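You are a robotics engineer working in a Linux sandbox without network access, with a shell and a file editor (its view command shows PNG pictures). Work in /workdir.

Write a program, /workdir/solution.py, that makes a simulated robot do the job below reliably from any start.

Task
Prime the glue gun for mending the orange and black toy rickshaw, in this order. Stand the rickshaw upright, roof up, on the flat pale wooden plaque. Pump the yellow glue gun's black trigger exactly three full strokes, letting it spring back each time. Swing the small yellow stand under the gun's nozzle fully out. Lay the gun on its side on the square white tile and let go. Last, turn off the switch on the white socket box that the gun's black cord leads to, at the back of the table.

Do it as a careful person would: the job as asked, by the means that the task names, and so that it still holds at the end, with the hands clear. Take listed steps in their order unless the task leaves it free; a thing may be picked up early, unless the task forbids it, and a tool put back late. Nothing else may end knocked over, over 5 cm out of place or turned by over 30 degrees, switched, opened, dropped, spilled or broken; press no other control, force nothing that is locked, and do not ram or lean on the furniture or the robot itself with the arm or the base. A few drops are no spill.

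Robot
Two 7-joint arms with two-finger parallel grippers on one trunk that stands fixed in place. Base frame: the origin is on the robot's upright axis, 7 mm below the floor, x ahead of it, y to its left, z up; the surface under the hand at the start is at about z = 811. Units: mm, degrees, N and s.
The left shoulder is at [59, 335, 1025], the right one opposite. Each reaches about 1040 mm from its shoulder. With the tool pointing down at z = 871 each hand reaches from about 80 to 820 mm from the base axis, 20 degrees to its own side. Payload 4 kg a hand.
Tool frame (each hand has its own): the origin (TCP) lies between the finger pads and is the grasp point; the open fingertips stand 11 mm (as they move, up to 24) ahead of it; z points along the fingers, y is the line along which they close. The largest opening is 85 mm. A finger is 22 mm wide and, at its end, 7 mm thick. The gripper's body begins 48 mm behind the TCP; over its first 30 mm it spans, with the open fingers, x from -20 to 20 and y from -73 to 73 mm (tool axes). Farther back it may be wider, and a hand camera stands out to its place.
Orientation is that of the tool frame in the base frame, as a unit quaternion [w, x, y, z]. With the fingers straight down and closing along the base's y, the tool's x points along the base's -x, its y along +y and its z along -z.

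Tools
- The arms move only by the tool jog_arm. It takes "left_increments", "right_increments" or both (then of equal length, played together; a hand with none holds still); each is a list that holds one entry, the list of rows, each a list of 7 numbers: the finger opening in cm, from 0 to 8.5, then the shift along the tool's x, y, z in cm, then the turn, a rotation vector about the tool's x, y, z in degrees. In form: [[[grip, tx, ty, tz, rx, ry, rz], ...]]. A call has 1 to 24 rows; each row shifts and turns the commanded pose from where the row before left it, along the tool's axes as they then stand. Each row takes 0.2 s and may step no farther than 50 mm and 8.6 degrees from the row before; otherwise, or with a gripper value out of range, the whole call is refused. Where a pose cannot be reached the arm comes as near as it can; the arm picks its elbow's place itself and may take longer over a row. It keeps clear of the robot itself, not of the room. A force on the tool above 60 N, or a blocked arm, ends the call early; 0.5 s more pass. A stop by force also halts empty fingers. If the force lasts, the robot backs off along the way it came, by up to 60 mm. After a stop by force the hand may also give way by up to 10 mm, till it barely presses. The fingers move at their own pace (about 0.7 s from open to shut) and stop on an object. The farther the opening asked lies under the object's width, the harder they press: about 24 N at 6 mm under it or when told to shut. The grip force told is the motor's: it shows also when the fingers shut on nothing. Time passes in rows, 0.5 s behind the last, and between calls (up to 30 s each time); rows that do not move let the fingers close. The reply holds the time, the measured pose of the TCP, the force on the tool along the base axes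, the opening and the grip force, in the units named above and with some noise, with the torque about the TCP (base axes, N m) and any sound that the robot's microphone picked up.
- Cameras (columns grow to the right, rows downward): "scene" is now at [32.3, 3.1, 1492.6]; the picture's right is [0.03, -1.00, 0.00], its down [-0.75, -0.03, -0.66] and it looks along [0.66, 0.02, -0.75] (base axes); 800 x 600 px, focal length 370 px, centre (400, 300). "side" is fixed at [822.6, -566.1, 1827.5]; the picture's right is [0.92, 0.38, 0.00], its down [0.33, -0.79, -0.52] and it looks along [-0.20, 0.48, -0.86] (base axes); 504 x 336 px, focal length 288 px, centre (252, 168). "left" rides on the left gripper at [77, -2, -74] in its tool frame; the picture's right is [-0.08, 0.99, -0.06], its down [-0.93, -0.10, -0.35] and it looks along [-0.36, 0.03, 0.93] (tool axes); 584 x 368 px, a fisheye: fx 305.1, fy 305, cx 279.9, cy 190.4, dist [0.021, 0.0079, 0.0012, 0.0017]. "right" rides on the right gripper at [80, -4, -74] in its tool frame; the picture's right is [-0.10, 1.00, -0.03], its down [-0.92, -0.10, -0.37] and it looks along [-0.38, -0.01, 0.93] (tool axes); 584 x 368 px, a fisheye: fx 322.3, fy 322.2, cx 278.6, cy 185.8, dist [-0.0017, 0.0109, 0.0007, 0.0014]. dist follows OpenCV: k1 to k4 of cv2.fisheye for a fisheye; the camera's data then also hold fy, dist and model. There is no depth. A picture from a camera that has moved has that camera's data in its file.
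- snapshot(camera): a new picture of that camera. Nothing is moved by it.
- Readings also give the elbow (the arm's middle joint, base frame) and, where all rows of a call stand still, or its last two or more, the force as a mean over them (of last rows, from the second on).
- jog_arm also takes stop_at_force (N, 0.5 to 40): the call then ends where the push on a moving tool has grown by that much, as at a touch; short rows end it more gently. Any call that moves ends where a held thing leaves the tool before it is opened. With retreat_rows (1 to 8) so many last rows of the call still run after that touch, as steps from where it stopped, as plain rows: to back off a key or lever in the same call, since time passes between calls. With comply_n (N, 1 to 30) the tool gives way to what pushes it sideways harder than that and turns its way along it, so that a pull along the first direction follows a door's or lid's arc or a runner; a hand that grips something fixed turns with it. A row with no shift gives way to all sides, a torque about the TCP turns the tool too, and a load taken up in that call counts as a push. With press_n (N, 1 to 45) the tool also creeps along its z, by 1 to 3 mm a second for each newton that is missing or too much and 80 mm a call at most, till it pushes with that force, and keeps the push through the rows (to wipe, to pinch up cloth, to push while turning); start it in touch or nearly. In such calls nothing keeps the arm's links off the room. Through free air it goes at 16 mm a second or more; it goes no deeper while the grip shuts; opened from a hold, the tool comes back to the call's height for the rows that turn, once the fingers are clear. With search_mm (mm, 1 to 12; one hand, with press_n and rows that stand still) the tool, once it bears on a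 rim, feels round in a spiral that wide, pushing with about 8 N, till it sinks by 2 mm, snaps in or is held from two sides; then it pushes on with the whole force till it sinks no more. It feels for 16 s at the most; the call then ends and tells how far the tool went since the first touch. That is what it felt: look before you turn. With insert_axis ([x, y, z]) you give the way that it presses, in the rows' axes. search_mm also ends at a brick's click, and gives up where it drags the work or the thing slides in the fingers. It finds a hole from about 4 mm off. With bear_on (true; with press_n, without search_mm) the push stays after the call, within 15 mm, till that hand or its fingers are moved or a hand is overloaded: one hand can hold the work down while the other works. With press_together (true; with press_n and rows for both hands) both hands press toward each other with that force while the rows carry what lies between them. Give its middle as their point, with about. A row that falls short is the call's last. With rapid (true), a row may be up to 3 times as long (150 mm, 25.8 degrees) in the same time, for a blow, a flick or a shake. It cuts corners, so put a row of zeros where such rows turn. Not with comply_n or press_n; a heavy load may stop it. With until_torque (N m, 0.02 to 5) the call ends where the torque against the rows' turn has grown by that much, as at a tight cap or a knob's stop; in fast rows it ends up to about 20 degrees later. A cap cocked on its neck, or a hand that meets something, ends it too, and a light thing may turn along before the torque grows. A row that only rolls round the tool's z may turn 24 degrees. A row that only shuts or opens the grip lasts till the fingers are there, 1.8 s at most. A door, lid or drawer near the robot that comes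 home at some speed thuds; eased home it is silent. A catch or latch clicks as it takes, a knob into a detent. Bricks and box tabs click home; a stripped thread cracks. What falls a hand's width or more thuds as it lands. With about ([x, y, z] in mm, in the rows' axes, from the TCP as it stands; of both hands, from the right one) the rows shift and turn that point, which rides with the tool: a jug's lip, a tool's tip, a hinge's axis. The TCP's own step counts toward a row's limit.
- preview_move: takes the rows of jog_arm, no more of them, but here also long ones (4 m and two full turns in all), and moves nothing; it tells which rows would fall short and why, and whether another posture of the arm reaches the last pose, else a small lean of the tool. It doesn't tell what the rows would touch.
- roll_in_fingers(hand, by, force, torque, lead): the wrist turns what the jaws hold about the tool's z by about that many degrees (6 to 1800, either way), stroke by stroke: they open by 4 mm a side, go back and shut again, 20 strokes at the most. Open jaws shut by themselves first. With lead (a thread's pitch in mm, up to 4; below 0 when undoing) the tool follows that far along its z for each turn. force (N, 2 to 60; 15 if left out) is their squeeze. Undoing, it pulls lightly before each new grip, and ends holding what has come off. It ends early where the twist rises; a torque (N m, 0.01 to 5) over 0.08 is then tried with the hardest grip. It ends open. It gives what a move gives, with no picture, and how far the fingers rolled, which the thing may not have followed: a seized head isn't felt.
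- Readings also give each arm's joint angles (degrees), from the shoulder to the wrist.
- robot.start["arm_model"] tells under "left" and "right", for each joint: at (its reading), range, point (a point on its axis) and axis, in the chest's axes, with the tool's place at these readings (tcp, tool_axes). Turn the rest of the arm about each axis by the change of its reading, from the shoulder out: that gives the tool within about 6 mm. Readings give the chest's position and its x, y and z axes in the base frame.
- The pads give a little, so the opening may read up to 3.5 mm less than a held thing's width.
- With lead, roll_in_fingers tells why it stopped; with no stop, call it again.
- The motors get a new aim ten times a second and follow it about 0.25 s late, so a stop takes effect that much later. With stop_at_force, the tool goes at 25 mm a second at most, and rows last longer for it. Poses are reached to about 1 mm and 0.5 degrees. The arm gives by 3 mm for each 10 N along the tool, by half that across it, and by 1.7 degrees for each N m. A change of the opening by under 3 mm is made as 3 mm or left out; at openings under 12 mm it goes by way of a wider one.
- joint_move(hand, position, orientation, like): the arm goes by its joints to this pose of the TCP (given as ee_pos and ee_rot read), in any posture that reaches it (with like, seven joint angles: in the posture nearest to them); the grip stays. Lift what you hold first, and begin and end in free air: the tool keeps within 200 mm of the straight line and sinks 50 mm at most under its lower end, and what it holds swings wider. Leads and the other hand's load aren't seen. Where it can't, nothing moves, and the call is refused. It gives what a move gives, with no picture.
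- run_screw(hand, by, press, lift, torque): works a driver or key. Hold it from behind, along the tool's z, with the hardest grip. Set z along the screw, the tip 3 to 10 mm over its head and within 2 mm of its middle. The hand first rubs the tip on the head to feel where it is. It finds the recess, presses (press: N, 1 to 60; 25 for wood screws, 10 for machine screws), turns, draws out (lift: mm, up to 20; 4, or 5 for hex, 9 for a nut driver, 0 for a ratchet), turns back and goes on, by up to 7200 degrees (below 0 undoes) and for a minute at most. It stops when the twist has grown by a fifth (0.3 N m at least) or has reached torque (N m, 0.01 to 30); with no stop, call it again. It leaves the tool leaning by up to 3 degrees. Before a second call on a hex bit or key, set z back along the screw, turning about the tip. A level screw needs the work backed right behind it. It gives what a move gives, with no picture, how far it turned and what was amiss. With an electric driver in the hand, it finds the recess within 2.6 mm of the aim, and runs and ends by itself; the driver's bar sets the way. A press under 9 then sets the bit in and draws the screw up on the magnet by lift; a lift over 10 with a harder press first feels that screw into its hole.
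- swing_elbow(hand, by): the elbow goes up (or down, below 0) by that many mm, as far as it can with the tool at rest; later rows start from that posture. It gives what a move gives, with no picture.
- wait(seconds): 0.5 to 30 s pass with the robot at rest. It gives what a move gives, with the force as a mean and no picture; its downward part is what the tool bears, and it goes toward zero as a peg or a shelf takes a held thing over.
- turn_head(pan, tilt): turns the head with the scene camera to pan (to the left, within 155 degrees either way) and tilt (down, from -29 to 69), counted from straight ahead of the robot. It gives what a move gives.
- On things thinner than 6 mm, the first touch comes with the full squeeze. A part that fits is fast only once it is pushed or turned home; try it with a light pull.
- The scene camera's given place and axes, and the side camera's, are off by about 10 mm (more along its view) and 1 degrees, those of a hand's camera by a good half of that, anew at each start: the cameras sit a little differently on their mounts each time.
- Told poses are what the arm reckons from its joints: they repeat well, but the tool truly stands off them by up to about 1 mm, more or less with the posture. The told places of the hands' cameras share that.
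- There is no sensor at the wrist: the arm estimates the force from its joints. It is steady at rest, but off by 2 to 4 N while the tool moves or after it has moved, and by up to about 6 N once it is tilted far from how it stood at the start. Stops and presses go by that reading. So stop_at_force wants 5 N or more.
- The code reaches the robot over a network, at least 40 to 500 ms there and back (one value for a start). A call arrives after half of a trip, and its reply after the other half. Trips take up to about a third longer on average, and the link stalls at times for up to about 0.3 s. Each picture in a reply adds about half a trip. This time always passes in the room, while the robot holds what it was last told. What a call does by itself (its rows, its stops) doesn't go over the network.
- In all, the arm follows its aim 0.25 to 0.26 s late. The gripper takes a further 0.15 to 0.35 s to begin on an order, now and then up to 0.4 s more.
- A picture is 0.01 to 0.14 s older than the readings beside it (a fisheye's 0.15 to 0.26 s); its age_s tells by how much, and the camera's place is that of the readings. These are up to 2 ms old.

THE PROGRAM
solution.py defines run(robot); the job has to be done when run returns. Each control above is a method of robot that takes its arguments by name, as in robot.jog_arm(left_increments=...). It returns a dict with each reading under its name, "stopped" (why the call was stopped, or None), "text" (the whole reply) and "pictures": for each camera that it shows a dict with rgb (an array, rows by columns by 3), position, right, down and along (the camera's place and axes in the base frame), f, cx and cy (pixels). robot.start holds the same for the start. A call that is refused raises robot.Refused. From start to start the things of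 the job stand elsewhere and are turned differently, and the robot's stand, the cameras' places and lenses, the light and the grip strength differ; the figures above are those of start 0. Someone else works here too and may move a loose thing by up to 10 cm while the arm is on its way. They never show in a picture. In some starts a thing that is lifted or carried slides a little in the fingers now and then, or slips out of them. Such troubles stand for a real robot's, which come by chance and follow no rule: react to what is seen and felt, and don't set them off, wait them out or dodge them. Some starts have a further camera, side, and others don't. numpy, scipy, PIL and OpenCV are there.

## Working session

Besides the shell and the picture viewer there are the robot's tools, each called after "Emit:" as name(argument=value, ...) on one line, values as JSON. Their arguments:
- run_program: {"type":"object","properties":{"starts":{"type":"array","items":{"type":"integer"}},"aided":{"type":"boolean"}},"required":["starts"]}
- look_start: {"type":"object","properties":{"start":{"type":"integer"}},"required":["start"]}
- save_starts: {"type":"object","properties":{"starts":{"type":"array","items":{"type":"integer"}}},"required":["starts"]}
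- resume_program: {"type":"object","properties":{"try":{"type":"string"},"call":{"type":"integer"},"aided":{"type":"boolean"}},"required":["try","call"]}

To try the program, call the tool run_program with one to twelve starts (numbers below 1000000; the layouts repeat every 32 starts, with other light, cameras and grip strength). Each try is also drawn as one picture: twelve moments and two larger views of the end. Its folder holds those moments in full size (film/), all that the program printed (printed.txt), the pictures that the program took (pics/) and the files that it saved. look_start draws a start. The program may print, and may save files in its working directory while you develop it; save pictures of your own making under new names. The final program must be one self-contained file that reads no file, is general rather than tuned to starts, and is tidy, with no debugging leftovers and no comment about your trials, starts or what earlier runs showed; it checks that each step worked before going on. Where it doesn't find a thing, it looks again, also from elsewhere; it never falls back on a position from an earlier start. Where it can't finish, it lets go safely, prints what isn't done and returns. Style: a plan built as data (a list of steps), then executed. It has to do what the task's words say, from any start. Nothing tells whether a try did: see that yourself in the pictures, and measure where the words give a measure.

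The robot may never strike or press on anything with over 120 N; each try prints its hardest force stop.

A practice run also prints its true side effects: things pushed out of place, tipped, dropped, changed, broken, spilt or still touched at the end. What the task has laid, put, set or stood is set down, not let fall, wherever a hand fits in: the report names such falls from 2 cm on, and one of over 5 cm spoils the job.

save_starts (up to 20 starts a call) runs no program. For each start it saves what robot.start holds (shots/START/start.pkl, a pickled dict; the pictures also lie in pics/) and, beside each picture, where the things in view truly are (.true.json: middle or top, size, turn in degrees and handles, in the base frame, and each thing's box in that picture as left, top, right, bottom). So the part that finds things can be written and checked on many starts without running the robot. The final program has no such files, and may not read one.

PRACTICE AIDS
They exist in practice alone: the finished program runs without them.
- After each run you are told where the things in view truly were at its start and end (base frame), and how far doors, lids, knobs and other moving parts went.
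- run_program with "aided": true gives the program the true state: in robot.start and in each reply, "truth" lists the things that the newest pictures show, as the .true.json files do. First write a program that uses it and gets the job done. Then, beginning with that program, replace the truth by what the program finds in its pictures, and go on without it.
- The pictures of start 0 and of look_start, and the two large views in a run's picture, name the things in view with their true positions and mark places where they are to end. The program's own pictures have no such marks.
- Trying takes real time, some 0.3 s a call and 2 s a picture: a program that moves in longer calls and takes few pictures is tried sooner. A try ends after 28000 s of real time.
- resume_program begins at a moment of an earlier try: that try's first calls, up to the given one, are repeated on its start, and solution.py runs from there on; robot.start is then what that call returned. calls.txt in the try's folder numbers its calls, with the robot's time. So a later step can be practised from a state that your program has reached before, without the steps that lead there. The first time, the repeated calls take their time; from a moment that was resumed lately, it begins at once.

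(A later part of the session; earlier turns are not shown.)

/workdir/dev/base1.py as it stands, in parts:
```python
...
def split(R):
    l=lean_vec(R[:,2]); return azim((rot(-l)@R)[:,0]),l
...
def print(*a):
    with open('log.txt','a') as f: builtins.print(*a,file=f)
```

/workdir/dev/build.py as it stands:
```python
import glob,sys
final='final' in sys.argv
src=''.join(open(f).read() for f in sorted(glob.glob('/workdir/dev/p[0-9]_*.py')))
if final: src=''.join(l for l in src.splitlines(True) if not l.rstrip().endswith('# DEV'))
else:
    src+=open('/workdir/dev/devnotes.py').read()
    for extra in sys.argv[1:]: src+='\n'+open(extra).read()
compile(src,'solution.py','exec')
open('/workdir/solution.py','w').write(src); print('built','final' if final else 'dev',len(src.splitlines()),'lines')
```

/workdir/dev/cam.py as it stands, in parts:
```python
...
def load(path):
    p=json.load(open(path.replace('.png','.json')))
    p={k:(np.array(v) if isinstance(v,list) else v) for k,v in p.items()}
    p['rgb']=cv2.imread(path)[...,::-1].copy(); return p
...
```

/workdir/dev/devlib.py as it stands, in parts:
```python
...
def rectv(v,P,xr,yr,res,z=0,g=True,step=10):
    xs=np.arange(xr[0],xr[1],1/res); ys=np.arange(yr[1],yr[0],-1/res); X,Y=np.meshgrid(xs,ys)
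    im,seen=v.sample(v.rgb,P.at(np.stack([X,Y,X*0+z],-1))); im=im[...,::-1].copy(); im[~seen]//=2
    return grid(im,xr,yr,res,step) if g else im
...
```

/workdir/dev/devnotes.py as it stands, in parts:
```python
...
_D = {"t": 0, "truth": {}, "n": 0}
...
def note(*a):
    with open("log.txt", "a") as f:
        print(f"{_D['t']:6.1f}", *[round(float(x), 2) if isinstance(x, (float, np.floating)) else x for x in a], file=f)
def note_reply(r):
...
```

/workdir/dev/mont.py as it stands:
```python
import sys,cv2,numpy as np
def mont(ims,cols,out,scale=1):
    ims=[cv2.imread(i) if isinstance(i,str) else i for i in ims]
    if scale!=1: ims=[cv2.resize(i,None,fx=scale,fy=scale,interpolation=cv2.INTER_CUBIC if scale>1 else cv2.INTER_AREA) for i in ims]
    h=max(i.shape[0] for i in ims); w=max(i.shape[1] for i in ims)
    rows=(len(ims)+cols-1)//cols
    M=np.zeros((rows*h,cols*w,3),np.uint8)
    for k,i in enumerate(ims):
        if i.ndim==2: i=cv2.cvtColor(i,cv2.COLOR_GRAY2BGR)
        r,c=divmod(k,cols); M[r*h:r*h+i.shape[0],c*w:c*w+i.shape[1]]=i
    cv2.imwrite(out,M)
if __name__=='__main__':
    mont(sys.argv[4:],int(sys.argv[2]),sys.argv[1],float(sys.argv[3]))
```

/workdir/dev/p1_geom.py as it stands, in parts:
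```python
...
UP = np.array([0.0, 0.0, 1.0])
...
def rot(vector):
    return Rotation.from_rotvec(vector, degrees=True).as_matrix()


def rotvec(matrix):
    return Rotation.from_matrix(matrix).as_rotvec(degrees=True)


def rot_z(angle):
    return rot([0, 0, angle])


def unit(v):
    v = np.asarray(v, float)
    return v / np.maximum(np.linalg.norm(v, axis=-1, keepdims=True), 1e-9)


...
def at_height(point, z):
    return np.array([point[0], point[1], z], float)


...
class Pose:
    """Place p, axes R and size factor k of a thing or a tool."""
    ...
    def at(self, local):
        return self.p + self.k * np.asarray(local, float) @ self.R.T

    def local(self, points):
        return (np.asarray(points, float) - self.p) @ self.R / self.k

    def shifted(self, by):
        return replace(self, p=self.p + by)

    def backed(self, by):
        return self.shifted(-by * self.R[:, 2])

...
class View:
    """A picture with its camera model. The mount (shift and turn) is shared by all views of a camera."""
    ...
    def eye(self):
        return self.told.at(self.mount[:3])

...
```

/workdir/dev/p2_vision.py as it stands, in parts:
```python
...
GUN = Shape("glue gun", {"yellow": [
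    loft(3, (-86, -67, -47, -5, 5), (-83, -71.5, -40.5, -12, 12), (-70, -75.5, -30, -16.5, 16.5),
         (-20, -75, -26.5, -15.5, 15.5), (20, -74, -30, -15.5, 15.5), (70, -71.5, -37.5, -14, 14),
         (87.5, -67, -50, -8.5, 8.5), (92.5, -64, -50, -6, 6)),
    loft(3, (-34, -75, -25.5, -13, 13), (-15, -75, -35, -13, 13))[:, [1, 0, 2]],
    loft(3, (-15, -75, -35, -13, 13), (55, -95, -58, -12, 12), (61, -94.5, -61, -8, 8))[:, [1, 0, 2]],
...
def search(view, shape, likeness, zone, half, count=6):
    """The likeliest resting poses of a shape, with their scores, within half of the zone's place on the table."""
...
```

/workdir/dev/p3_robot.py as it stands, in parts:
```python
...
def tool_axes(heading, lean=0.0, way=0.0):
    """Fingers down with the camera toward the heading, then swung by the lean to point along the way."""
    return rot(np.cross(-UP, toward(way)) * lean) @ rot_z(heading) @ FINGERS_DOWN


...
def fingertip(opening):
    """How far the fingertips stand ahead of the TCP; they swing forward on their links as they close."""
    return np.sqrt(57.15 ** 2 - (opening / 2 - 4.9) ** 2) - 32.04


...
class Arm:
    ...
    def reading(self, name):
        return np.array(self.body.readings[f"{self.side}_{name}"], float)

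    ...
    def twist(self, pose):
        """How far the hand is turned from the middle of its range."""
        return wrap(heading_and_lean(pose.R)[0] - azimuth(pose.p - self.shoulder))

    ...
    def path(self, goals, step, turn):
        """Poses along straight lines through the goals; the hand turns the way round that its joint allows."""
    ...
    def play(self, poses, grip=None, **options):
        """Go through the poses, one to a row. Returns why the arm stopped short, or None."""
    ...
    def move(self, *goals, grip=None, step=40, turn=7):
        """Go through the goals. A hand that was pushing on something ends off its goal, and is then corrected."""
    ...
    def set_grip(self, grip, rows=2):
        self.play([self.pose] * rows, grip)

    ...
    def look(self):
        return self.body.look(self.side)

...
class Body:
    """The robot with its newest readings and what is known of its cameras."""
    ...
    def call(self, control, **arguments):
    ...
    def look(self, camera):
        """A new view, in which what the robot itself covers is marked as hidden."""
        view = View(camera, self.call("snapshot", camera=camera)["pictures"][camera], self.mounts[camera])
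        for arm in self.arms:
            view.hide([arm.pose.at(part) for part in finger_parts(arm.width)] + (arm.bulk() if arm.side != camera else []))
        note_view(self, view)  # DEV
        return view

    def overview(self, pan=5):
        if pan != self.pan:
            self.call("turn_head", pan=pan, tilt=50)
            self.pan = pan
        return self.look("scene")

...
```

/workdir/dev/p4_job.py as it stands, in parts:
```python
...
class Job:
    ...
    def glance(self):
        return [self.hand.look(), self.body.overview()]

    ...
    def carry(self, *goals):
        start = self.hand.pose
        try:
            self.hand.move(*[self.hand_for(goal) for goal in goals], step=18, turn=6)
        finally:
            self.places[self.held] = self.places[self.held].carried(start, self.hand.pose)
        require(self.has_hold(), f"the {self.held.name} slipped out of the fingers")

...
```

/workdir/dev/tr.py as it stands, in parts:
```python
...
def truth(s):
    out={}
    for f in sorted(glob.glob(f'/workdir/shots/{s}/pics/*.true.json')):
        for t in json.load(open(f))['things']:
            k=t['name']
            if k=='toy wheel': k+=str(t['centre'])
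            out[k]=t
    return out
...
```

View /workdir/runs/013_start3/film.png

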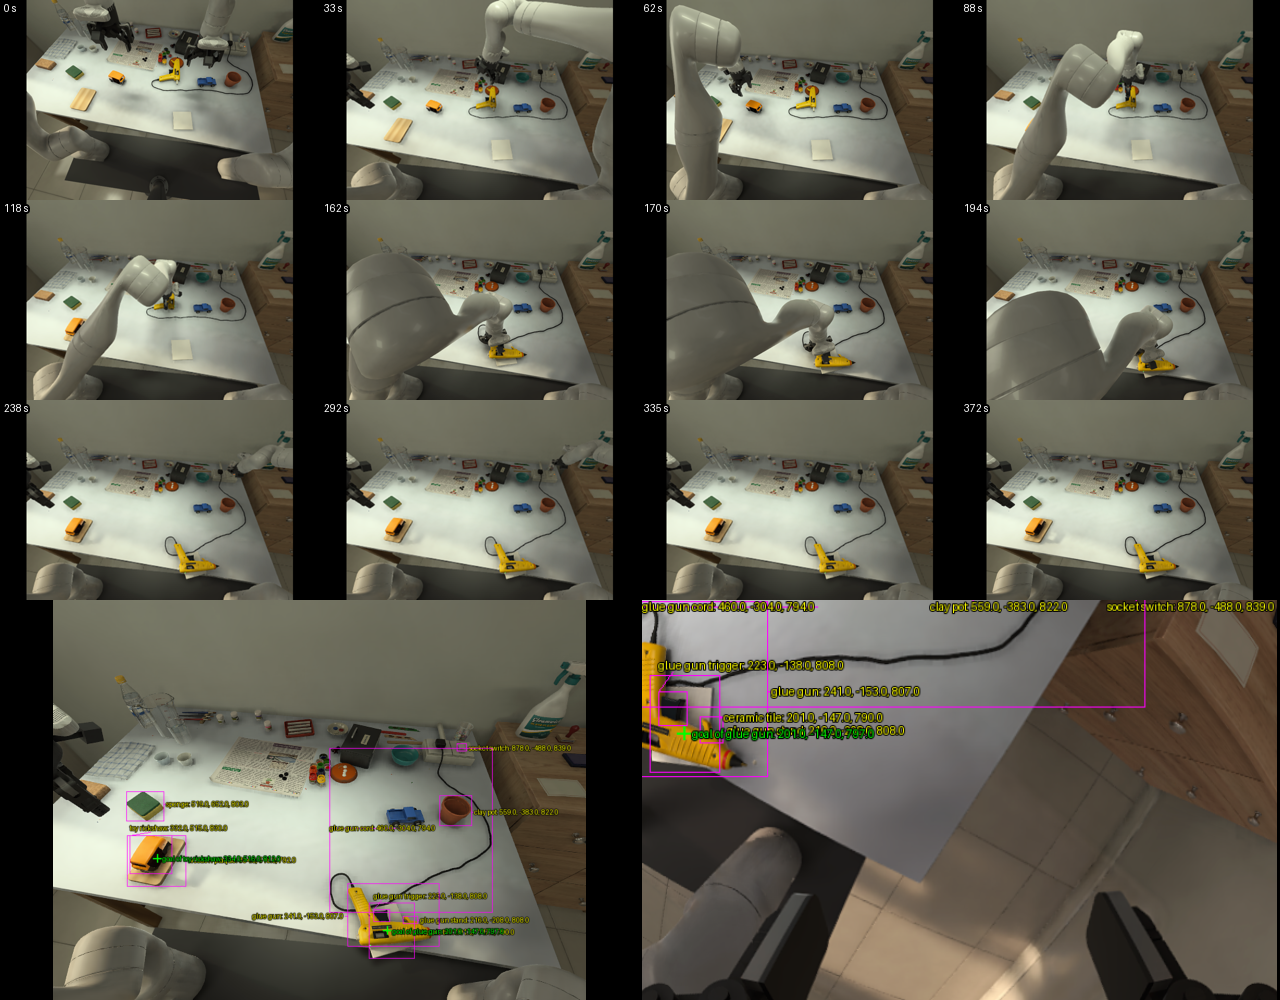

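```bash
cd /workdir; cat >> dev/devlib.py <<'E'

import json
from PIL import Image
def run_views(d):
    d='/workdir/runs/'+d; recs=[]
    with open(d+'/views.pkl','rb') as f:
        while True:
            try: recs.append(pickle.load(f))
            except EOFError: break
    files=[p for p in sorted(glob.glob(d+'/pics/*.png'),key=lambda p:int(os.path.basename(p).split('_')[0])) if not os.path.basename(p).startswith('000_')]
    assert len(files)==len(recs),(len(files),len(recs))
    V=[]
    for p,r in zip(files,recs):
        j=json.load(open(p[:-4]+'.json')); j['rgb']=np.array(Image.open(p).convert('RGB'))
        v=View(r['camera'],j,r['mount']); v.t=r['t']; v.truth=r['truth']; v.file=p
        v.hidden=np.unpackbits(r['hidden'])[:v.hidden.size].reshape(v.hidden.shape)>0; V.append(v)
    for v in V: v.mount=[w.mount for w in V if w.camera==v.camera][-1]
    return V
def run_table(d):
    import re
    l=[x for x in open('/workdir/runs/'+d+'/log.txt') if 'SURVEY' in x][-1]
    m=re.search(r'level ([\d.]+) k ([\d.]+) \[\s*([-\d.]+)\s+([-\d.]+)',l); z,k,x,y=map(float,m.groups())
    return Pose(np.array([x,y+100,z]),np.eye(3),k)
E
python3 - <<'E'
exec(open('/workdir/dev/devlib.py').read())
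ims=[]
for d in ['009_start0','009_start2','013_start3','013_start4','013_start5','013_start6','013_start7']:
    V=run_views(d); v=[v for v in V if v.camera=='scene'][-1]; T=run_table(d)
    c=np.array(V[-1].truth['ceramic tile']['centre'])
    ims.append(rectv(v,Pose(c,rot_z(-90)),(-180,280),(-120,300),0.85,z=3,g=False))
mont(ims,4,'/tmp/m.png')
E
```

```text
(no output)
```

View /tmp/m.png

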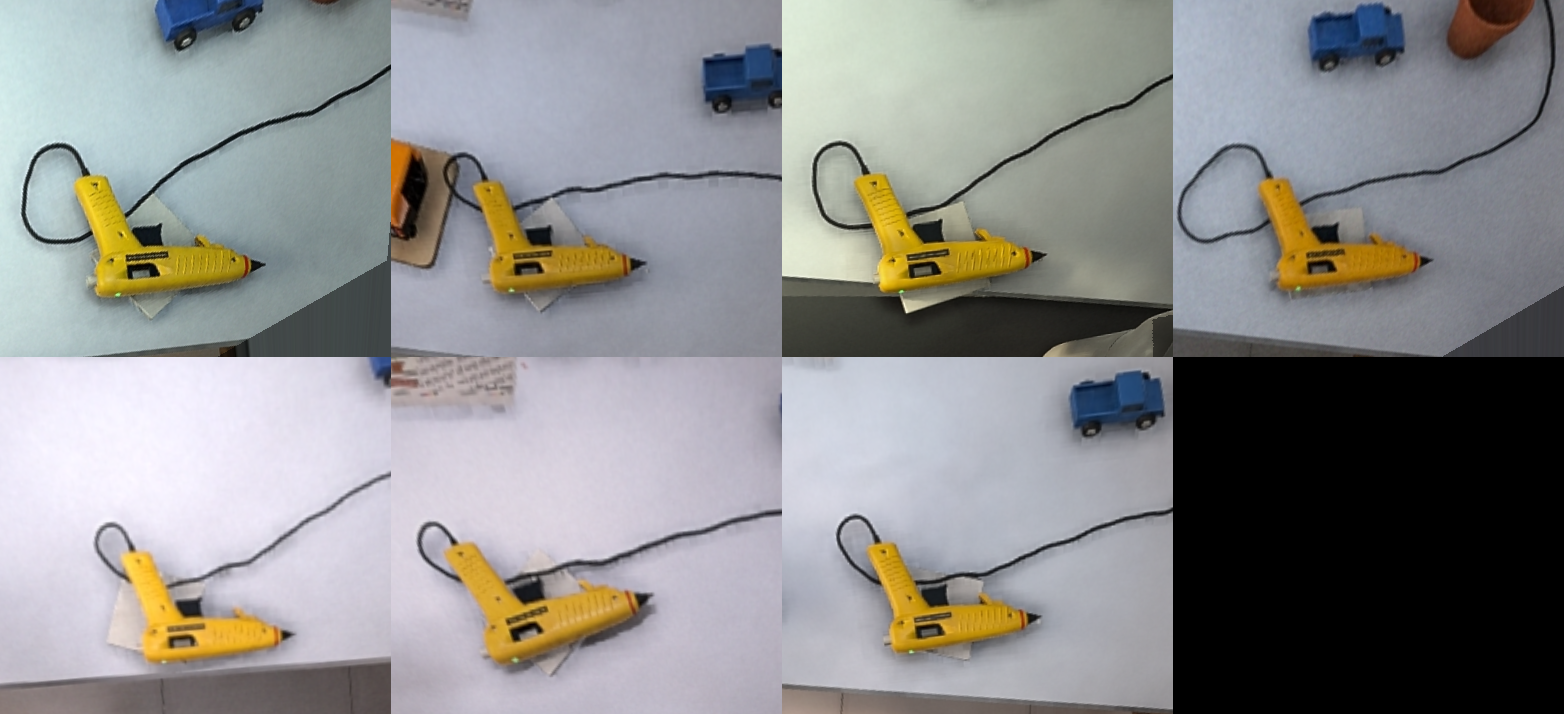

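```bash
cd /workdir; grep -B4 -A1 'fell short' runs/013_start5/log.txt | sed 's/  */ /g' | cut -c1-140; sed -n '/swing the/,/turn off/p' runs/013_start5/log.txt | grep -v -e view  | sed 's/  */ /g; s/ tilt 0.0//; s/ q .*//' | cut -c1-120 | sed -n '9,56p'
```

```text
 78.4 FOLLOW plaque 1.0 [269.5 406.3 735.5] yaw 0.7 tilt 0.0 ERR [-1.5 -1.7 -1.5] 0.7
 83.0 TRUE toy rickshaw [298.0, 399.0, 783.0] -5.0 5
 83.0 mv l [278. 401. 798.] h -5 l 6 err 30.3 6.6 F [ 3.4 0.1 -0.5] w 48.4 83.2 q [145, 12, 26] 
 84.0 mv l [278. 401. 797.] h -4 l 6 err 30.4 6.1 F [ 3.3 -0.5 0. ] w 48.4 83.6 q [145, 12, 26] 
 84.0 TROUBLE the left hand fell short
 85.9 TRUE toy rickshaw [297.0, 399.0, 774.0] -5.0 5
 164.1 mv l [566. 47. 782.] h -65 l 6 err 1.3 0.5 F [-0.1 0.7 -2.8] w 36.5 83.2
 169.5 TRUE glue gun [542.0, -10.0, 770.0] -85.0 1
 169.5 mv l [541. 48. 785.] h -158 l 2 err 0.8 0.4 F [ 1.6 1.9 -1.1] w 36.5 83.5
 173.9 mv r [ 525. -141. 890.] h -50 l 19 err 1.0 0.3 F [ 1.9 -1.6 -2. ] w 0.0 67.1
 173.9 FOLLOW glue gun 0.89 [540.7 -9.9 771.3] yaw -84.9 tilt 0.7 ERR [-1.3 0.1 1.3] 0.1 0.8 k 0.996
 173.9 STAND 60.0
 176.2 mv r [ 524. -116. 820.] h -47 l 19 err 1.0 0.1 F [ 3.1 -2.3 -1. ] w 0.0 66.9
 178.8 mv r [ 524. -106. 788.] h -47 l 19 err 1.0 0.1 F [ 2.2 -2.1 -2.9] w 0.0 66.7
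 184.3 TRUE glue gun stand 69.0
 184.3 mv r [539. -58. 789.] h 55 l 19 err 2.2 0.5 F [ 5.8 -3. 0.1] w 0.0 67.4
 186.7 mv r [547. -98. 889.] h 54 l 19 err 2.2 0.2 F [ 0.1 -1.3 -1.5] w 0.0 66.8
 186.7 FOLLOW glue gun 0.91 [541. -9.9 770.3] yaw -84.9 tilt 0.3 ERR [-1. 0.1 1.3] 0.1 0.3 k 0.996
 186.7 STAND 127.0
 186.7 ===== swing the stand fully out
 189.0 mv l [541. 48. 786.] h -158 l 2 err 0.6 0.3 F [ 0.8 1.1 -3. ] w 36.0 84.3
 193.6 mv r [ 524. -142. 890.] h -50 l 20 err 1.4 0.4 F [ 2.4 0.9 -1.8] w 0.0 67.6
 193.6 FOLLOW glue gun 0.87 [541.3 -8.9 770.6] yaw -84.6 tilt 0.5 ERR [-0.7 0.1 1.6] 0.4 0.5 k 0.996
 193.6 STAND 131.0
 197.7 mv r [546. -84. 819.] h 25 l 20 err 1.2 0.3 F [ 2.8 -1.3 -2.6] w 0.0 66.8
 200.2 mv r [544. -72. 786.] h 24 l 19 err 0.6 0.4 F [ 1. -0.5 -1.9] w 0.0 67.0
 205.8 TRUE glue gun stand 80.0
 205.8 heard: click
 205.8 mv r [540. -58. 787.] h 54 l 20 err 1.6 0.2 F [ 6.3 -4.7 -1.2] w 0.0 66.6
 208.2 mv r [546. -98. 888.] h 54 l 20 err 1.6 0.2 F [ 2. -0.9 -2.9] w 0.0 66.6
 208.2 FOLLOW glue gun 0.9 [541.6 -8.9 770.6] yaw -84.3 tilt 0.6 ERR [-1.4 0.1 1.6] -0.3 0.6 k 0.996
 208.2 STAND 139.0
 208.2 ===== lay the glue gun on the tile
 213.1 mv r [ 301. -460. 1130.] h 30 l 10 err 0.8 0.2 F [ 1.7 -1.3 -2.1] w 85.3 0.0
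 213.1 FOLLOW glue gun 0.95 [542.1 -9. 768.7] yaw -83.8 tilt 2.4 ERR [-0.9 0. -0.3] 0.2 2.4 k 0.996
 213.1 FOLLOW tile 1.0 [295.4 115.8 733.2] yaw 75.7 ERR [-0.6 -2.2 -0.8] -0.3
 218.0 TRUE glue gun [319.0, 105.0, 766.0] -85.0 2
 218.0 mv l [318. 163. 780.] h -159 l 4 err 1.4 0.4 F [ 0.5 1.7 -3.1] w 35.7 83.2
 218.0 FOLLOW glue gun 0.93 [317.9 104.6 767.3] yaw -85.1 tilt 0.8 ERR [-1.1 0.6 1.3] -0.1 1.0 k 0.996
 218.0 FOLLOW tile 0.78 [291.5 103.1 733.4] yaw 78.3 ERR [ -4.5 -14.9 -0.6] 2.3
 220.4 TRUE glue gun [315.0, 91.0, 764.0] -85.0 1
 220.4 mv l [314. 149. 779.] h -159 l 3 err 0.6 0.3 F [ 0.8 1.8 -2.3] w 35.7 83.7
 220.4 FOLLOW glue gun 0.94 [313.8 90.9 765.5] yaw -85.1 tilt 0.2 ERR [-1.2 -0.1 1.5] -0.1 1.0 k 0.996
 220.4 FOLLOW tile 0.66 [287. 87.1 733.5] yaw 83.8 ERR [ -9. -30.9 -0.5] 7.8
 220.4 locate tile left [0.05, 0.03, 0.01, 0.02]
 220.4 locate tile scene [0.05, 0.02, 0.01, 0.01, 0.02, 0.01]
 220.4 -> [287. 87.1 733.5] yaw 83.8 ERR [ -9. -30.9 -0.5] 7.8
 224.4 TRUE glue gun [312.0, 76.0, 764.0] -85.0 1
 224.4 mv l [311. 134. 779.] h -159 l 3 err 0.6 0.2 F [ 2.2 1.2 -3.6] w 35.7 83.7
 224.4 FOLLOW glue gun 0.93 [310.7 76. 765.1] yaw -84.8 tilt 0.2 ERR [-0.3 -0. 1.1] 0.2 1.4 k 0.996
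 224.4 FOLLOW tile 0.54 [285.5 75.9 733.6] yaw 76.9 ERR [-10.5 -42.1 -0.4] 0.9
 224.4 locate tile left [0.02, 0.02, 0.01, 0.02]
 224.4 locate tile scene [0.01, 0.03, 0.01, 0.04, 0.03, 0.02]
 224.4 -> None
```

```bash
cd /workdir; grep -n '15[37]\.[0-9] s' runs/013_start3/calls.txt; cat > dev/x_cord.py <<'E'
def true_gun():
    T=_D['truth']; g=T['glue gun']; ex=unit(-np.array(T['glue gun trigger']['axis'])); ez=np.array(T['glue gun stand']['axis']); ez=unit(ez-ex*(ex@ez))
    return Pose(np.array(g['centre']),np.c_[ex,np.cross(ez,ex),ez],g['size'][0]/223)
def run(robot):
    job=Job(robot); body=job.body; note_reply(robot.start); hand=job.hand
    job.glance()
    job.held=GUN; job.width=37; job.places[GUN]=g0=true_gun(); k=g0.k
    for yaw,lift in ((-150,14),(-150,45),(-120,14),(-120,45),(-85,70)):
        t0=np.array(_D['truth']['ceramic tile']['centre']); top=t0+3.5*UP
        def G(yaw,p): return Pose(p-k*rot_z(yaw)@[-15,-24,-16],rot_z(yaw),k)
        here=at_height(g0.at([-15,-24,-16]),top[2]+lift)
        goal=G(yaw,top+lift*UP)
        job.carry(G(yaw,here)); body.overview()
        job.carry(goal,G(yaw,top+3*UP)); job.glance()
        note('RES',yaw,lift,np.array(_D['truth']['ceramic tile']['centre'])-t0,hand.reading('joint angles'),hand.twist(hand.pose))
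        job.carry(goal,G(yaw,here),g0)
E
python3 dev/build.py dev/x_cord.py
```

```text
80:80 153.8 s jog_arm
81:81 153.9 s snapshot
83:83 157.6 s jog_arm
84:84 157.7 s snapshot
85:85 157.9 s snapshot
built dev 1300 lines
```

Emit:
resume_program(try="013_start3", call=83, aided=true)

```text
start 3: the program crashed; ended at 177 s after 9 calls; force stops 0; side effects: glue gun is still touched; picture: runs/014_start3/film.png
truly, at the start (base frame, mm): toy rickshaw middle [498.0, 342.0, 818.0], turned -108.0 degrees; wooden plaque middle [334.0, 516.0, 792.0], turned -6.0 degrees; glue gun trigger middle [598.0, 0.0, 808.0], slid to -0.0 (shut 0.0, open 15.0); glue gun stand middle [680.0, -8.0, 817.0], turned to 0.0 degrees (shut 0.0, open 80.0); glue gun middle [615.0, 16.0, 809.0], turned 3.0 degrees; ceramic tile middle [269.0, -93.0, 790.0], turned -84.0 degrees; socket switch middle [878.0, -488.0, 839.0], turned to 10.0 degrees (shut -10.0, open 10.0); rear axle middle [538.0, -200.0, 799.0], turned to 0.0 degrees (shut 0.0, open 360.0); toy truck middle [544.0, -237.0, 812.0], turned -82.0 degrees; front axle middle [548.0, -270.0, 799.0], turned to 0.0 degrees (shut 0.0, open 360.0); glue gun cord middle [561.0, -282.0, 793.0]; clay pot middle [559.0, -383.0, 822.0], turned -94.0 degrees; clay saucer middle [701.0, -32.0, 793.0], turned -94.0 degrees; yellow paint jar middle [682.0, 53.0, 806.0], turned -154.0 degrees; red paint jar middle [692.0, 85.0, 806.0], turned -122.0 degrees; blue paint jar middle [716.0, 56.0, 806.0], turned -164.0 degrees
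truly, at the end (base frame, mm): toy rickshaw middle [332.0, 515.0, 830.0], turned 174.0 degrees; wooden plaque middle [334.0, 516.0, 792.0], turned -6.0 degrees; glue gun trigger middle [368.0, -66.0, 803.0], slid to -0.0 (shut 0.0, open 15.0); glue gun stand middle [336.0, -129.0, 801.0], turned to 80.0 degrees (shut 0.0, open 80.0); glue gun middle [378.0, -87.0, 802.0], turned -102.0 degrees; ceramic tile middle [246.0, -93.0, 790.0], turned -96.0 degrees; socket switch middle [878.0, -488.0, 839.0], turned to 10.0 degrees (shut -10.0, open 10.0); rear axle middle [538.0, -200.0, 799.0], turned to 0.0 degrees (shut 0.0, open 360.0); toy truck middle [544.0, -237.0, 812.0], turned -82.0 degrees; glue gun cord middle [515.0, -276.0, 794.0]; front axle middle [548.0, -270.0, 799.0], turned to 0.0 degrees (shut 0.0, open 360.0); clay pot middle [559.0, -383.0, 822.0], turned -94.0 degrees; yellow paint jar middle [682.0, 53.0, 806.0], turned -154.0 degrees; red paint jar middle [692.0, 85.0, 806.0], turned -122.0 degrees; blue paint jar middle [716.0, 56.0, 806.0], turned -164.0 degrees; clay saucer middle [746.0, -29.0, 793.0], turned -98.0 degrees
truly, parts that move: glue gun trigger slides from 0 (shut) to 15 (open) mm: -0 at the start, -0 to 14.7 on the way, -0 at the end; glue gun stand turns from 0 (shut) to 80 (open) degrees: 0 at the start, 0 to 80 on the way, 80 at the end; socket switch turns from -10 (shut) to 10 (open) degrees: 10 at the start, 10 to 10 on the way, 10 at the end; rear axle turns from 0 (shut) to 360 (open) degrees: 0 at the start, 0 to 0 on the way, 0 at the end; front axle turns from 0 (shut) to 360 (open) degrees: 0 at the start, 0 to 0 on the way, 0 at the end
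Traceback (most recent call last):
  File "solution.py", line 1298, in run
    job.carry(goal,G(yaw,top+3*UP)); job.glance()
    ~~~~~~~~~^^^^^^^^^^^^^^^^^^^^^^
  File "solution.py", line 995, in carry
    self.hand.move(*[self.hand_for(goal) for goal in goals], step=18, turn=6)
    ~~~~~~~~~~~~~~^^^^^^^^^^^^^^^^^^^^^^^^^^^^^^^^^^^^^^^^^^^^^^^^^^^^^^^^^^^
  File "solution.py", line 733, in move
    raise Trouble(f"the {self.side} hand fell short")
<run_path>.Trouble: the left hand fell short
```

```bash
cd /workdir; grep RES runs/014_start3/log.txt | sed 's/  */ /g'; python3 - <<'E'
exec(open('/workdir/dev/devlib.py').read())
fs=sorted(glob.glob('runs/014_start3/pics/*scene.png'))[-10:]
ims=[]
for p in fs:
    j=json.load(open(p[:-4]+'.json')); j['rgb']=np.array(Image.open(p).convert('RGB')); v=View('scene',j,np.zeros(6))
    ims.append(rectv(v,Pose(np.array([269,-93,790.]),rot_z(-90)),(-280,280),(-120,480),0.55,z=3,g=False))
mont(ims[0::2]+ims[1::2],5,'/tmp/m.png')
E
```

```text
(no output)
```

View /tmp/m.png

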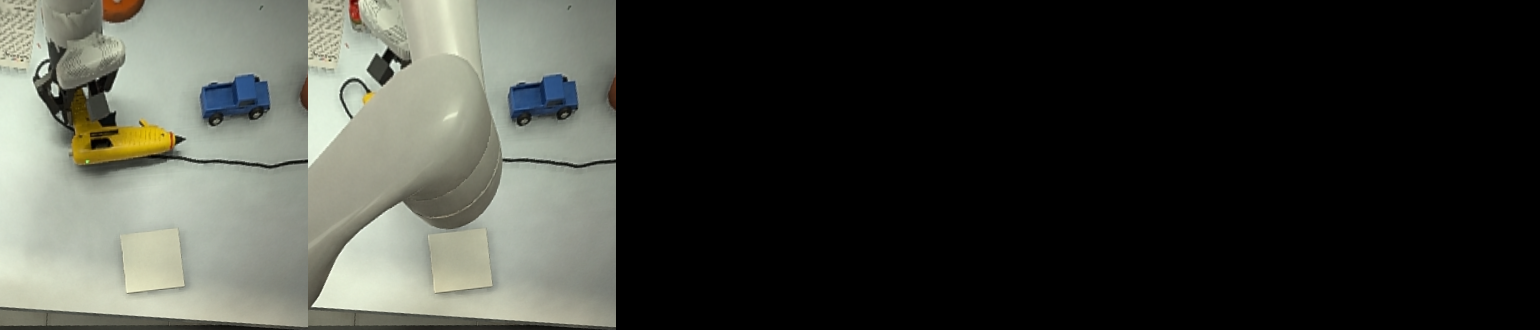

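```bash
cd /workdir; grep -v view runs/014_start3/log.txt | sed 's/  */ /g' | cut -c1-150; python3 - <<'E'
exec(open('/workdir/dev/devlib.py').read())
V=run_views('013_start3')
ims=[]
for v in V:
    if 80<v.t<160 and v.camera!='right':
        im=rectv(v,Pose(np.array([701,-32,793.]),rot_z(-90)),(-130,110),(-130,130),0.75,z=3,g=False)
        cv2.putText(im,f'{v.t} {v.camera}',(2,12),0,0.45,(0,0,255),1); ims.append(im)
mont(ims,8,'/tmp/m.png')
D=pickle.load(open('shots/3/start.pkl','rb'))
for j in D['arm_model']['left']['joints'] if 'joints' in D['arm_model']['left'] else []: print(j)
print({k:v for k,v in D['arm_model']['left'].items() if k!='joints'})
E
```

```text
 164.6 TRUE glue gun [515.0, -27.0, 803.0] -76.0 5
 164.6 mv l [523. 6. 839.] h -14 l 1 err 0.6 0.2 F [ 0.5 -1.2 -1.1] w 37.4 0.0 q [76, 73, 14] 
 170.0 mv l [539. -19. 839.] h 129 l 1 err 0.5 0.3 F [ 0.8 -0.1 -0.1] w 37.4 0.1 q [68, 88, -127] 
 171.0 mv l [539. -21. 839.] h 135 l 1 err 0.7 0.5 F [ 1.3 -1. -1.3] w 37.4 0.0 q [67, 89, -133] 
 174.9 TRUE glue gun [378.0, -87.0, 803.0] -102.0 2
 174.9 TRUE ceramic tile [246.0, -93.0, 790.0] -96.0 0
 174.9 mv l [328. -95. 840.] h 135 l 1 err 12.1 1.2 F [ 4.2 2. 21.1] w 38.6 4.0 q [91, 83, -142] 
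 176.5 mv l [330. -94. 839.] h 136 l 0 err 11.7 1.1 F [ 7.8 9.7 40.7] w 39.4 11.8 q [90, 83, -142] 
{'at': [-36.52, 23.19, -82.65, 80.84, 23.15, 95.47, 136.86], 'range': [[-175.0, 175.0], [-126.0, 126.0], [-175.0, 175.0], [2.0, 145.0], [-175.0, 175.0], [-117.0, 117.0], [-175.0, 175.0]], 'point': [[60.0, 330.0, -128.4], [56.8, 334.3, 0.0], [119.6, 388.7, 193.4], [182.0, 433.9, 389.3], [329.2, 288.0, 411.9], [406.0, 215.8, 422.1], [406.1, 215.6, 254.7]], 'axis': [[0.0, 0.0, -1.0], [-0.5951, 0.8036, 0.0], [0.3164, 0.2343, 0.9192], [0.6565, 0.6454, -0.3905], [0.7264, -0.6805, 0.0966], [0.6836, 0.7299, 0.0008], [0.0015, -0.0003, -1.0]], 'slides': [False, False, False, False, False, False, False], 'tcp': [406.4, 215.5, 112.6], 'tool_axes': [[-1.0, -0.0002, -0.0015], [-0.0002, 1.0, -0.0003], [0.0015, -0.0003, -1.0]]}
```

View /tmp/m.png

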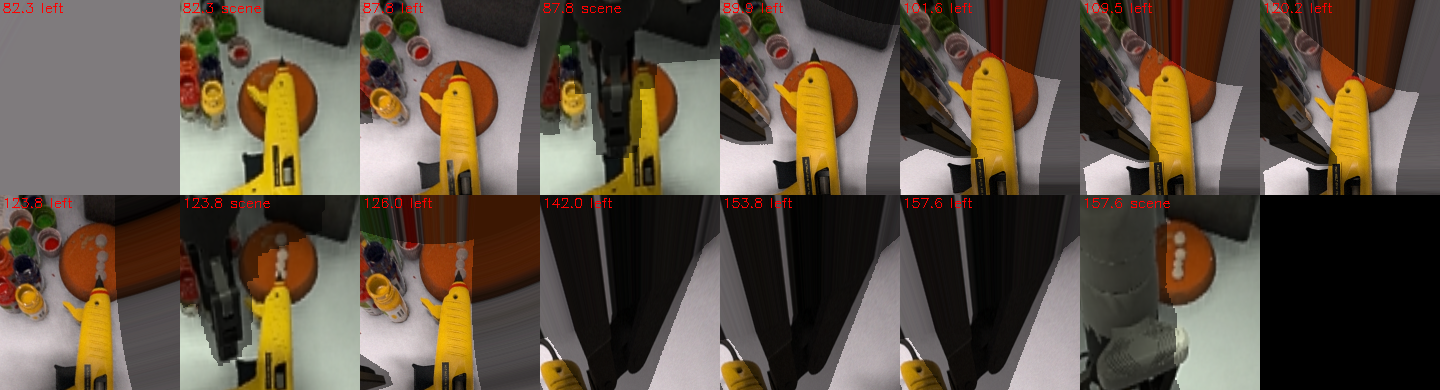

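```bash
cd /workdir; grep -e ' 89\.[0-9] s' -e ' 9[0-9]\.[0-9] s' runs/013_start3/calls.txt; grep -h -e 'STROKE' -e 'TRUE glue gun trigger [1-9]' runs/013_start[3-7]/log.txt | awk '{ if ($2=="STROKE") print " | w/k",$4,"F",$5; else printf "%s:%s ", $1,$6}'; cat > dev/x_trig.py <<'E'
def true_gun():
    T=_D['truth']; g=T['glue gun']; ex=unit(-np.array(T['glue gun trigger']['axis'])); ez=np.array(T['glue gun stand']['axis']); ez=unit(ez-ex*(ex@ez))
    return Pose(np.array(g['centre']),np.c_[ex,np.cross(ez,ex),ez],g['size'][0]/223)
def run(robot):
    body=Body(robot); note_reply(robot.start); hand=body.left
    def rec(tag):
        T=_D['truth']; g=T['glue gun']
        note('RES',tag,'trig',T['glue gun trigger']['now'],'w',hand.width,float(hand.reading('grip_force')),'gun',g['centre'],g['yaw'],g['tilt'],'saucer',T.get('clay saucer',{}).get('centre'),'F',hand.reading('ft_force'))
    hand.look(); rec('start')
    for mode in ('old','ramp','ramp'):
        gun=true_gun(); k=gun.k; y=-14; back=6
        opening=min(85,76.5*k+9); pressed=61.5*k; span=76.5*k
        rest=Pose(gun.at([-40,y,0]),gun.R@tool_axes(-90)).backed(back)
        hand.move(rest,grip=opening); rec(mode)
        shift=rest.R[:,1]*15*k/2; rise=fingertip(pressed)-fingertip(opening)
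        def P(w): return rest.shifted(rest.R[:,1]*max(0,span-w)/2).backed(max(0,fingertip(w)-fingertip(span)))
        def go(ws,gs):
            ps=[P(w) for w in ws]
            rows=[[float(v) for v in (g/10,*(a.local(b.p)/10),*rotvec(a.R.T@b.R))] for g,a,b in zip(gs,[hand.pose,*ps],ps)]
            body.call('jog_arm',left_increments=[rows]); hand.grip=gs[-1]
        if mode=='old':
            hand.play([rest.shifted(a*shift).backed(u*rise) for a,u in ((0.1,0.2),(0.4,0.7),(0.8,1),(1,1))],grip=pressed-35); rec('  sq')
            body.call('wait',seconds=1.0); rec('  wait')
            hand.play([rest.shifted(a*shift).backed(u*rise) for a,u in ((0.9,1),(0.5,1),(0,0.6),(0,0))],grip=opening); rec('  rel')
        else:
            for w in (span,span-4,span-8,span-12): go([w]*2,[w]*2); rec('  step')
            go([pressed]*2,[pressed-35]*2); rec('  last'); body.call('wait',seconds=1.0); rec('  wait')
            for w in (span-11,span-7,span-3,span+1,opening): go([w]*2,[w]*2); rec('  open')
        hand.look()
E
python3 dev/build.py dev/x_trig.py
```

```text
45 89.9 s jog_arm
46 90.1 s snapshot
47 93.4 s jog_arm
48 96.0 s jog_arm
49 98.1 s wait
50 99.5 s jog_arm
96.0:14.7  | w/k 61.76 F 53.7
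103.8:14.7  | w/k 61.36 F 49.2
111.9:5.9 114.0:14.7  | w/k 60.65 F 51.9
98.4:13.6  | w/k 62.76 F 53.0
105.9:13.6  | w/k 62.76 F 52.5
113.5:13.6  | w/k 62.76 F 52.8
126.1:13.6  | w/k 62.64 F 83.7
135.0:13.6  | w/k 62.31 F 83.5
143.6:13.6  | w/k 61.76 F 83.0
97.2:15.0  | w/k 62.64 F 97.3
105.8:15.0  | w/k 62.64 F 88.1
114.2:15.0  | w/k 62.64 F 97.0
97.6:13.4  | w/k 61.9 F 80.1
105.7:13.4  | w/k 61.9 F 77.0
113.8:13.4  | w/k 61.57 F 79.0
built dev 1313 lines
```

Emit:
resume_program(try="013_start3", call=47, aided=true)

```text
start 3: the program ran to its end; ended at 134 s after 32 calls; force stops 0; side effects: saucer was pushed out of place; the hand isn't clear of gun trigger; picture: runs/015_start3/film.png
truly, at the start (base frame, mm): toy rickshaw middle [498.0, 342.0, 818.0], turned -108.0 degrees; wooden plaque middle [334.0, 516.0, 792.0], turned -6.0 degrees; glue gun trigger middle [598.0, 0.0, 808.0], slid to -0.0 (shut 0.0, open 15.0); glue gun stand middle [680.0, -8.0, 817.0], turned to 0.0 degrees (shut 0.0, open 80.0); glue gun middle [615.0, 16.0, 809.0], turned 3.0 degrees; ceramic tile middle [269.0, -93.0, 790.0], turned -84.0 degrees; socket switch middle [878.0, -488.0, 839.0], turned to 10.0 degrees (shut -10.0, open 10.0); rear axle middle [538.0, -200.0, 799.0], turned to 0.0 degrees (shut 0.0, open 360.0); toy truck middle [544.0, -237.0, 812.0], turned -82.0 degrees; front axle middle [548.0, -270.0, 799.0], turned to 0.0 degrees (shut 0.0, open 360.0); glue gun cord middle [561.0, -282.0, 793.0]; clay pot middle [559.0, -383.0, 822.0], turned -94.0 degrees; clay saucer middle [701.0, -32.0, 793.0], turned -94.0 degrees; yellow paint jar middle [682.0, 53.0, 806.0], turned -154.0 degrees; red paint jar middle [692.0, 85.0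, 806.0], turned -122.0 degrees; blue paint jar middle [716.0, 56.0, 806.0], turned -164.0 degrees
truly, at the end (base frame, mm): toy rickshaw middle [332.0, 515.0, 830.0], turned 174.0 degrees; wooden plaque middle [334.0, 516.0, 792.0], turned -6.0 degrees; glue gun trigger middle [593.0, 2.0, 801.0], slid to -0.0 (shut 0.0, open 15.0); glue gun stand middle [675.0, -16.0, 800.0], turned to 0.0 degrees (shut 0.0, open 80.0); glue gun middle [613.0, 16.0, 800.0], turned -3.0 degrees; ceramic tile middle [269.0, -93.0, 790.0], turned -84.0 degrees; socket switch middle [878.0, -488.0, 839.0], turned to 10.0 degrees (shut -10.0, open 10.0); yellow paint jar middle [682.0, 53.0, 806.0], turned -154.0 degrees; red paint jar middle [692.0, 85.0, 806.0], turned -122.0 degrees; blue paint jar middle [716.0, 56.0, 806.0], turned -164.0 degrees; orange paint jar middle [727.0, 88.0, 806.0], turned -129.0 degrees; clay saucer middle [751.0, -12.0, 793.0], turned -82.0 degrees; green paint jar middle [748.0, 62.0, 806.0], turned -156.0 degrees; rear axle middle [538.0, -200.0, 799.0], turned to 0.0 degrees (shut 0.0, open 360.0); red paint jar cap middle [777.0, 51.0, 793.0], turned -116.0 degrees; yellow paint jar cap middle [769.0, 90.0, 793.0], turned -94.0 degrees
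truly, parts that move: glue gun trigger slides from 0 (shut) to 15 (open) mm: -0 at the start, -0 to 14.7 on the way, -0 at the end; glue gun stand turns from 0 (shut) to 80 (open) degrees: 0 at the start, 0 to 0 on the way, 0 at the end; socket switch turns from -10 (shut) to 10 (open) degrees: 10 at the start, 10 to 10 on the way, 10 at the end; rear axle turns from 0 (shut) to 360 (open) degrees: 0 at the start, 0 to 0 on the way, 0 at the end; front axle turns from 0 (shut) to 360 (open) degrees: 0 at the start, 0 to 0 on the way, 0 at the end
```

```bash
cd /workdir; grep -e RES -e heard runs/015_start3/log.txt | sed 's/  */ /g; s/\.0,/,/g; s/\.0]/]/g; s/RES//'
```

```text
 93.4  start trig -0.0 w 85.0 0.1 gun [615, 16, 809] 3.0 7 saucer [701, -32, 793] F [-1. -0.9 0. ]
 94.7  old trig -0.0 w 85.0 0.1 gun [615, 16, 809] 3.0 7 saucer [701, -32, 793] F [ 0.4 -0.6 0.3]
 97.0 heard: click
 97.0  sq trig 14.7 w 61.6 53.6 gun [616, 15, 810] 3.0 7 saucer [704, -33, 793] F [-1.6 0.6 -0.3]
 98.7  wait trig 14.7 w 61.6 53.2 gun [615, 15, 809] 3.0 7 saucer [704, -33, 793] F [-0.7 0.1 -0.7]
 100.1  rel trig -0.0 w 85.0 0.0 gun [612, 16, 808] 2.0 6 saucer [708, -33, 793] F [-1. -0.2 2.1]
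 101.3  ramp trig -0.0 w 85.0 0.0 gun [612, 16, 808] 2.0 6 saucer [708, -33, 793] F [-0.6 -1.4 1.1]
 102.3  step trig -0.0 w 76.0 0.1 gun [612, 16, 808] 2.0 6 saucer [708, -33, 793] F [-1.2 -1. 0.7]
 103.4  step trig 2.9 w 73.3 10.4 gun [613, 16, 808] 2.0 6 saucer [709, -33, 793] F [-1.2 -1.9 0. ]
 104.4  step trig 3.9 w 72.5 19.2 gun [610, 16, 808] 2.0 6 saucer [710, -33, 793] F [ 0. -0.4 -2.6]
 105.9  step trig 7.5 w 68.6 23.6 gun [612, 16, 810] 2.0 6 saucer [710, -33, 793] F [ 1.5 -0.4 -1.9]
 106.9 heard: click
 106.9  last trig 13.2 w 62.8 47.1 gun [612, 14, 809] 2.0 6 saucer [710, -33, 793] F [ 0.9 -0.4 -2.9]
 108.6  wait trig 14.7 w 61.6 48.6 gun [613, 16, 809] 2.0 6 saucer [710, -33, 793] F [ 1. -0.8 -3.3]
 110.1  open trig 6.9 w 69.0 25.7 gun [611, 15, 809] 2.0 6 saucer [711, -34, 793] F [ 1.7 -1.6 -0.9]
 112.0  open trig 3.1 w 72.5 16.2 gun [611, 17, 808] 2.0 6 saucer [716, -34, 793] F [ 1.5 -0.6 2.9]
 113.6  open trig 1.8 w 74.1 9.9 gun [612, 16, 807] 1.0 5 saucer [718, -35, 793] F [ 0.5 -0.4 -1.1]
 114.6  open trig -0.0 w 77.6 0.1 gun [612, 16, 807] 1.0 5 saucer [719, -35, 793] F [ 0. 1.2 -2.5]
 115.6  open trig -0.0 w 85.0 0.1 gun [613, 16, 807] 1.0 5 saucer [719, -35, 793] F [-0.4 1.3 -0.5]
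 116.8  ramp trig -0.0 w 85.0 0.0 gun [613, 16, 807] 1.0 5 saucer [719, -35, 793] F [ 0.5 0.3 -1.3]
 117.9  step trig -0.0 w 76.4 0.6 gun [615, 15, 807] 0.0 5 saucer [720, -35, 793] F [ 0.3 -0.6 0.6]
 119.4  step trig 5.8 w 70.6 37.7 gun [615, 15, 807] 0.0 5 saucer [726, -35, 793] F [-0.7 0.6 0.4]
 120.9  step trig 5.2 w 71.0 22.3 gun [612, 15, 806] -1.0 4 saucer [737, -36, 793] F [-1.4 -0.1 0.4]
 122.0  step trig 7.0 w 69.0 26.5 gun [611, 15, 806] 0.0 4 saucer [737, -36, 793] F [-1.1 -0.9 -0.8]
 123.1 heard: click
 123.1  last trig 14.4 w 60.5 45.9 gun [613, 19, 806] 0.0 4 saucer [743, -35, 793] F [-1.6 -0.7 -1.9]
 124.7  wait trig 14.7 w 60.1 48.6 gun [614, 19, 806] 0.0 4 saucer [743, -34, 793] F [-0.1 -0.4 -1.6]
 127.0  open trig 5.7 w 69.0 21.1 gun [611, 19, 808] 0.0 4 saucer [743, -34, 793] F [ 0.6 -1.1 -0.5]
 128.5  open trig 3.1 w 72.2 16.0 gun [613, 14, 802] -4.0 2 saucer [747, -22, 793] F [ 3.5 -2.3 1.6]
 130.5  open trig 2.1 w 73.3 12.4 gun [612, 15, 800] -3.0 2 saucer [750, -14, 793] F [-1. -0.9 0.9]
 131.6  open trig -0.0 w 77.2 0.3 gun [613, 16, 800] -3.0 2 saucer [751, -12, 793] F [ 0.3 0. -0.3]
 133.3  open trig -0.0 w 85.0 0.0 gun [613, 16, 800] -3.0 2 saucer [751, -12, 793] F [ 0.9 0.2 -0.4]
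```

```bash
cd /workdir; cat > dev/x_trig.py <<'E'
def true_gun():
    T=_D['truth']; g=T['glue gun']; ex=unit(-np.array(T['glue gun trigger']['axis'])); ez=np.array(T['glue gun stand']['axis']); ez=unit(ez-ex*(ex@ez))
    return Pose(np.array(g['centre']),np.c_[ex,np.cross(ez,ex),ez],g['size'][0]/223)
def run(robot):
    body=Body(robot); note_reply(robot.start); hand=body.left
    def rec(tag):
        T=_D['truth']; g=T['glue gun']
        note('RES',tag,T['glue gun trigger']['now'],'w',hand.width,float(hand.reading('grip_force')),'gun',g['centre'],g['yaw'],g['tilt'],'s',T.get('clay saucer',{}).get('centre')[:2],hand.reading('ft_force')[2])
    hand.look(); rec('start')
    gun=true_gun(); k=gun.k; y=-14; back=6
    opening=min(85,76.5*k+9); pressed=61.5*k; span=76.5*k
    rest=Pose(gun.at([-40,y,0]),gun.R@rot([0,-3,0])@tool_axes(-90)).backed(back)
    for mode in ('v1','v1','v1','v2','v2','v2'):
        hand.move(rest,grip=opening)
        rise=fingertip(pressed)-fingertip(opening)
        if mode=='v1':
            hand.play([rest.backed(u*rise) for u in (0.2,0.7,1,1)],grip=pressed-35); rec(mode+' sq')
            body.call('wait',seconds=1.0)
            hand.play([rest.backed(u*rise) for u in (1,1,0.6,0)],grip=opening); rec('  rel')
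        else:
            hand.play([rest.backed(4)]*2,grip=span-4)
            hand.play([rest.backed(9),rest.backed(12)]); rec(mode+' lift')
            hand.set_grip(pressed-35); body.call('wait',seconds=1.0); rec('  sq')
            hand.set_grip(span-4)
            hand.play([rest.backed(7),rest.backed(5)]); rec('  low')
            hand.set_grip(opening); rec('  open')
        hand.look()
E
python3 dev/build.py dev/x_trig.py
```

```text
built dev 1311 lines
```

Emit:
resume_program(try="013_start3", call=47, aided=true)

```text
start 3: the program ran to its end; ended at 149 s after 44 calls; force stops 0; side effects: jar red/cap was pushed out of place; saucer was pushed out of place; jar green/cap was pushed out of place; the hand isn't clear of gun trigger; picture: runs/016_start3/film.png
truly, at the start (base frame, mm): toy rickshaw middle [498.0, 342.0, 818.0], turned -108.0 degrees; wooden plaque middle [334.0, 516.0, 792.0], turned -6.0 degrees; glue gun trigger middle [598.0, 0.0, 808.0], slid to -0.0 (shut 0.0, open 15.0); glue gun stand middle [680.0, -8.0, 817.0], turned to 0.0 degrees (shut 0.0, open 80.0); glue gun middle [615.0, 16.0, 809.0], turned 3.0 degrees; ceramic tile middle [269.0, -93.0, 790.0], turned -84.0 degrees; socket switch middle [878.0, -488.0, 839.0], turned to 10.0 degrees (shut -10.0, open 10.0); rear axle middle [538.0, -200.0, 799.0], turned to 0.0 degrees (shut 0.0, open 360.0); toy truck middle [544.0, -237.0, 812.0], turned -82.0 degrees; front axle middle [548.0, -270.0, 799.0], turned to 0.0 degrees (shut 0.0, open 360.0); glue gun cord middle [561.0, -282.0, 793.0]; clay pot middle [559.0, -383.0, 822.0], turned -94.0 degrees; clay saucer middle [701.0, -32.0, 793.0], turned -94.0 degrees; yellow paint jar middle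 [682.0, 53.0, 806.0], turned -154.0 degrees; red paint jar middle [692.0, 85.0, 806.0], turned -122.0 degrees; blue paint jar middle [716.0, 56.0, 806.0], turned -164.0 degrees
truly, at the end (base frame, mm): toy rickshaw middle [332.0, 515.0, 830.0], turned 174.0 degrees; wooden plaque middle [334.0, 516.0, 792.0], turned -6.0 degrees; glue gun trigger middle [624.0, -8.0, 801.0], slid to -0.0 (shut 0.0, open 15.0); glue gun stand middle [704.0, -31.0, 800.0], turned to 0.1 degrees (shut 0.0, open 80.0); glue gun middle [644.0, 5.0, 800.0], turned -7.0 degrees; ceramic tile middle [269.0, -93.0, 790.0], turned -84.0 degrees; socket switch middle [878.0, -488.0, 839.0], turned to 10.0 degrees (shut -10.0, open 10.0); yellow paint jar middle [682.0, 53.0, 806.0], turned -154.0 degrees; red paint jar middle [692.0, 85.0, 806.0], turned -122.0 degrees; blue paint jar middle [716.0, 56.0, 806.0], turned -164.0 degrees; orange paint jar middle [726.0, 90.0, 806.0], turned -129.0 degrees; green paint jar middle [747.0, 68.0, 806.0], turned -154.0 degrees; clay saucer middle [770.0, 3.0, 793.0], turned -47.0 degrees; rear axle middle [538.0, -200.0, 799.0], turned to 0.0 degrees (shut 0.0, open 360.0); yellow paint jar cap middle [767.0, 96.0, 793.0], turned -92.0 degrees; red paint jar cap middle [784.0, 70.0, 793.0], turned -119.0 degrees
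truly, parts that move: glue gun trigger slides from 0 (shut) to 15 (open) mm: -0 at the start, -0 to 14.7 on the way, -0 at the end; glue gun stand turns from 0 (shut) to 80 (open) degrees: 0 at the start, 0 to 0.2 on the way, 0.1 at the end; socket switch turns from -10 (shut) to 10 (open) degrees: 10 at the start, 10 to 10 on the way, 10 at the end; rear axle turns from 0 (shut) to 360 (open) degrees: 0 at the start, 0 to 0 on the way, 0 at the end; front axle turns from 0 (shut) to 360 (open) degrees: 0 at the start, 0 to 0 on the way, 0 at the end
```

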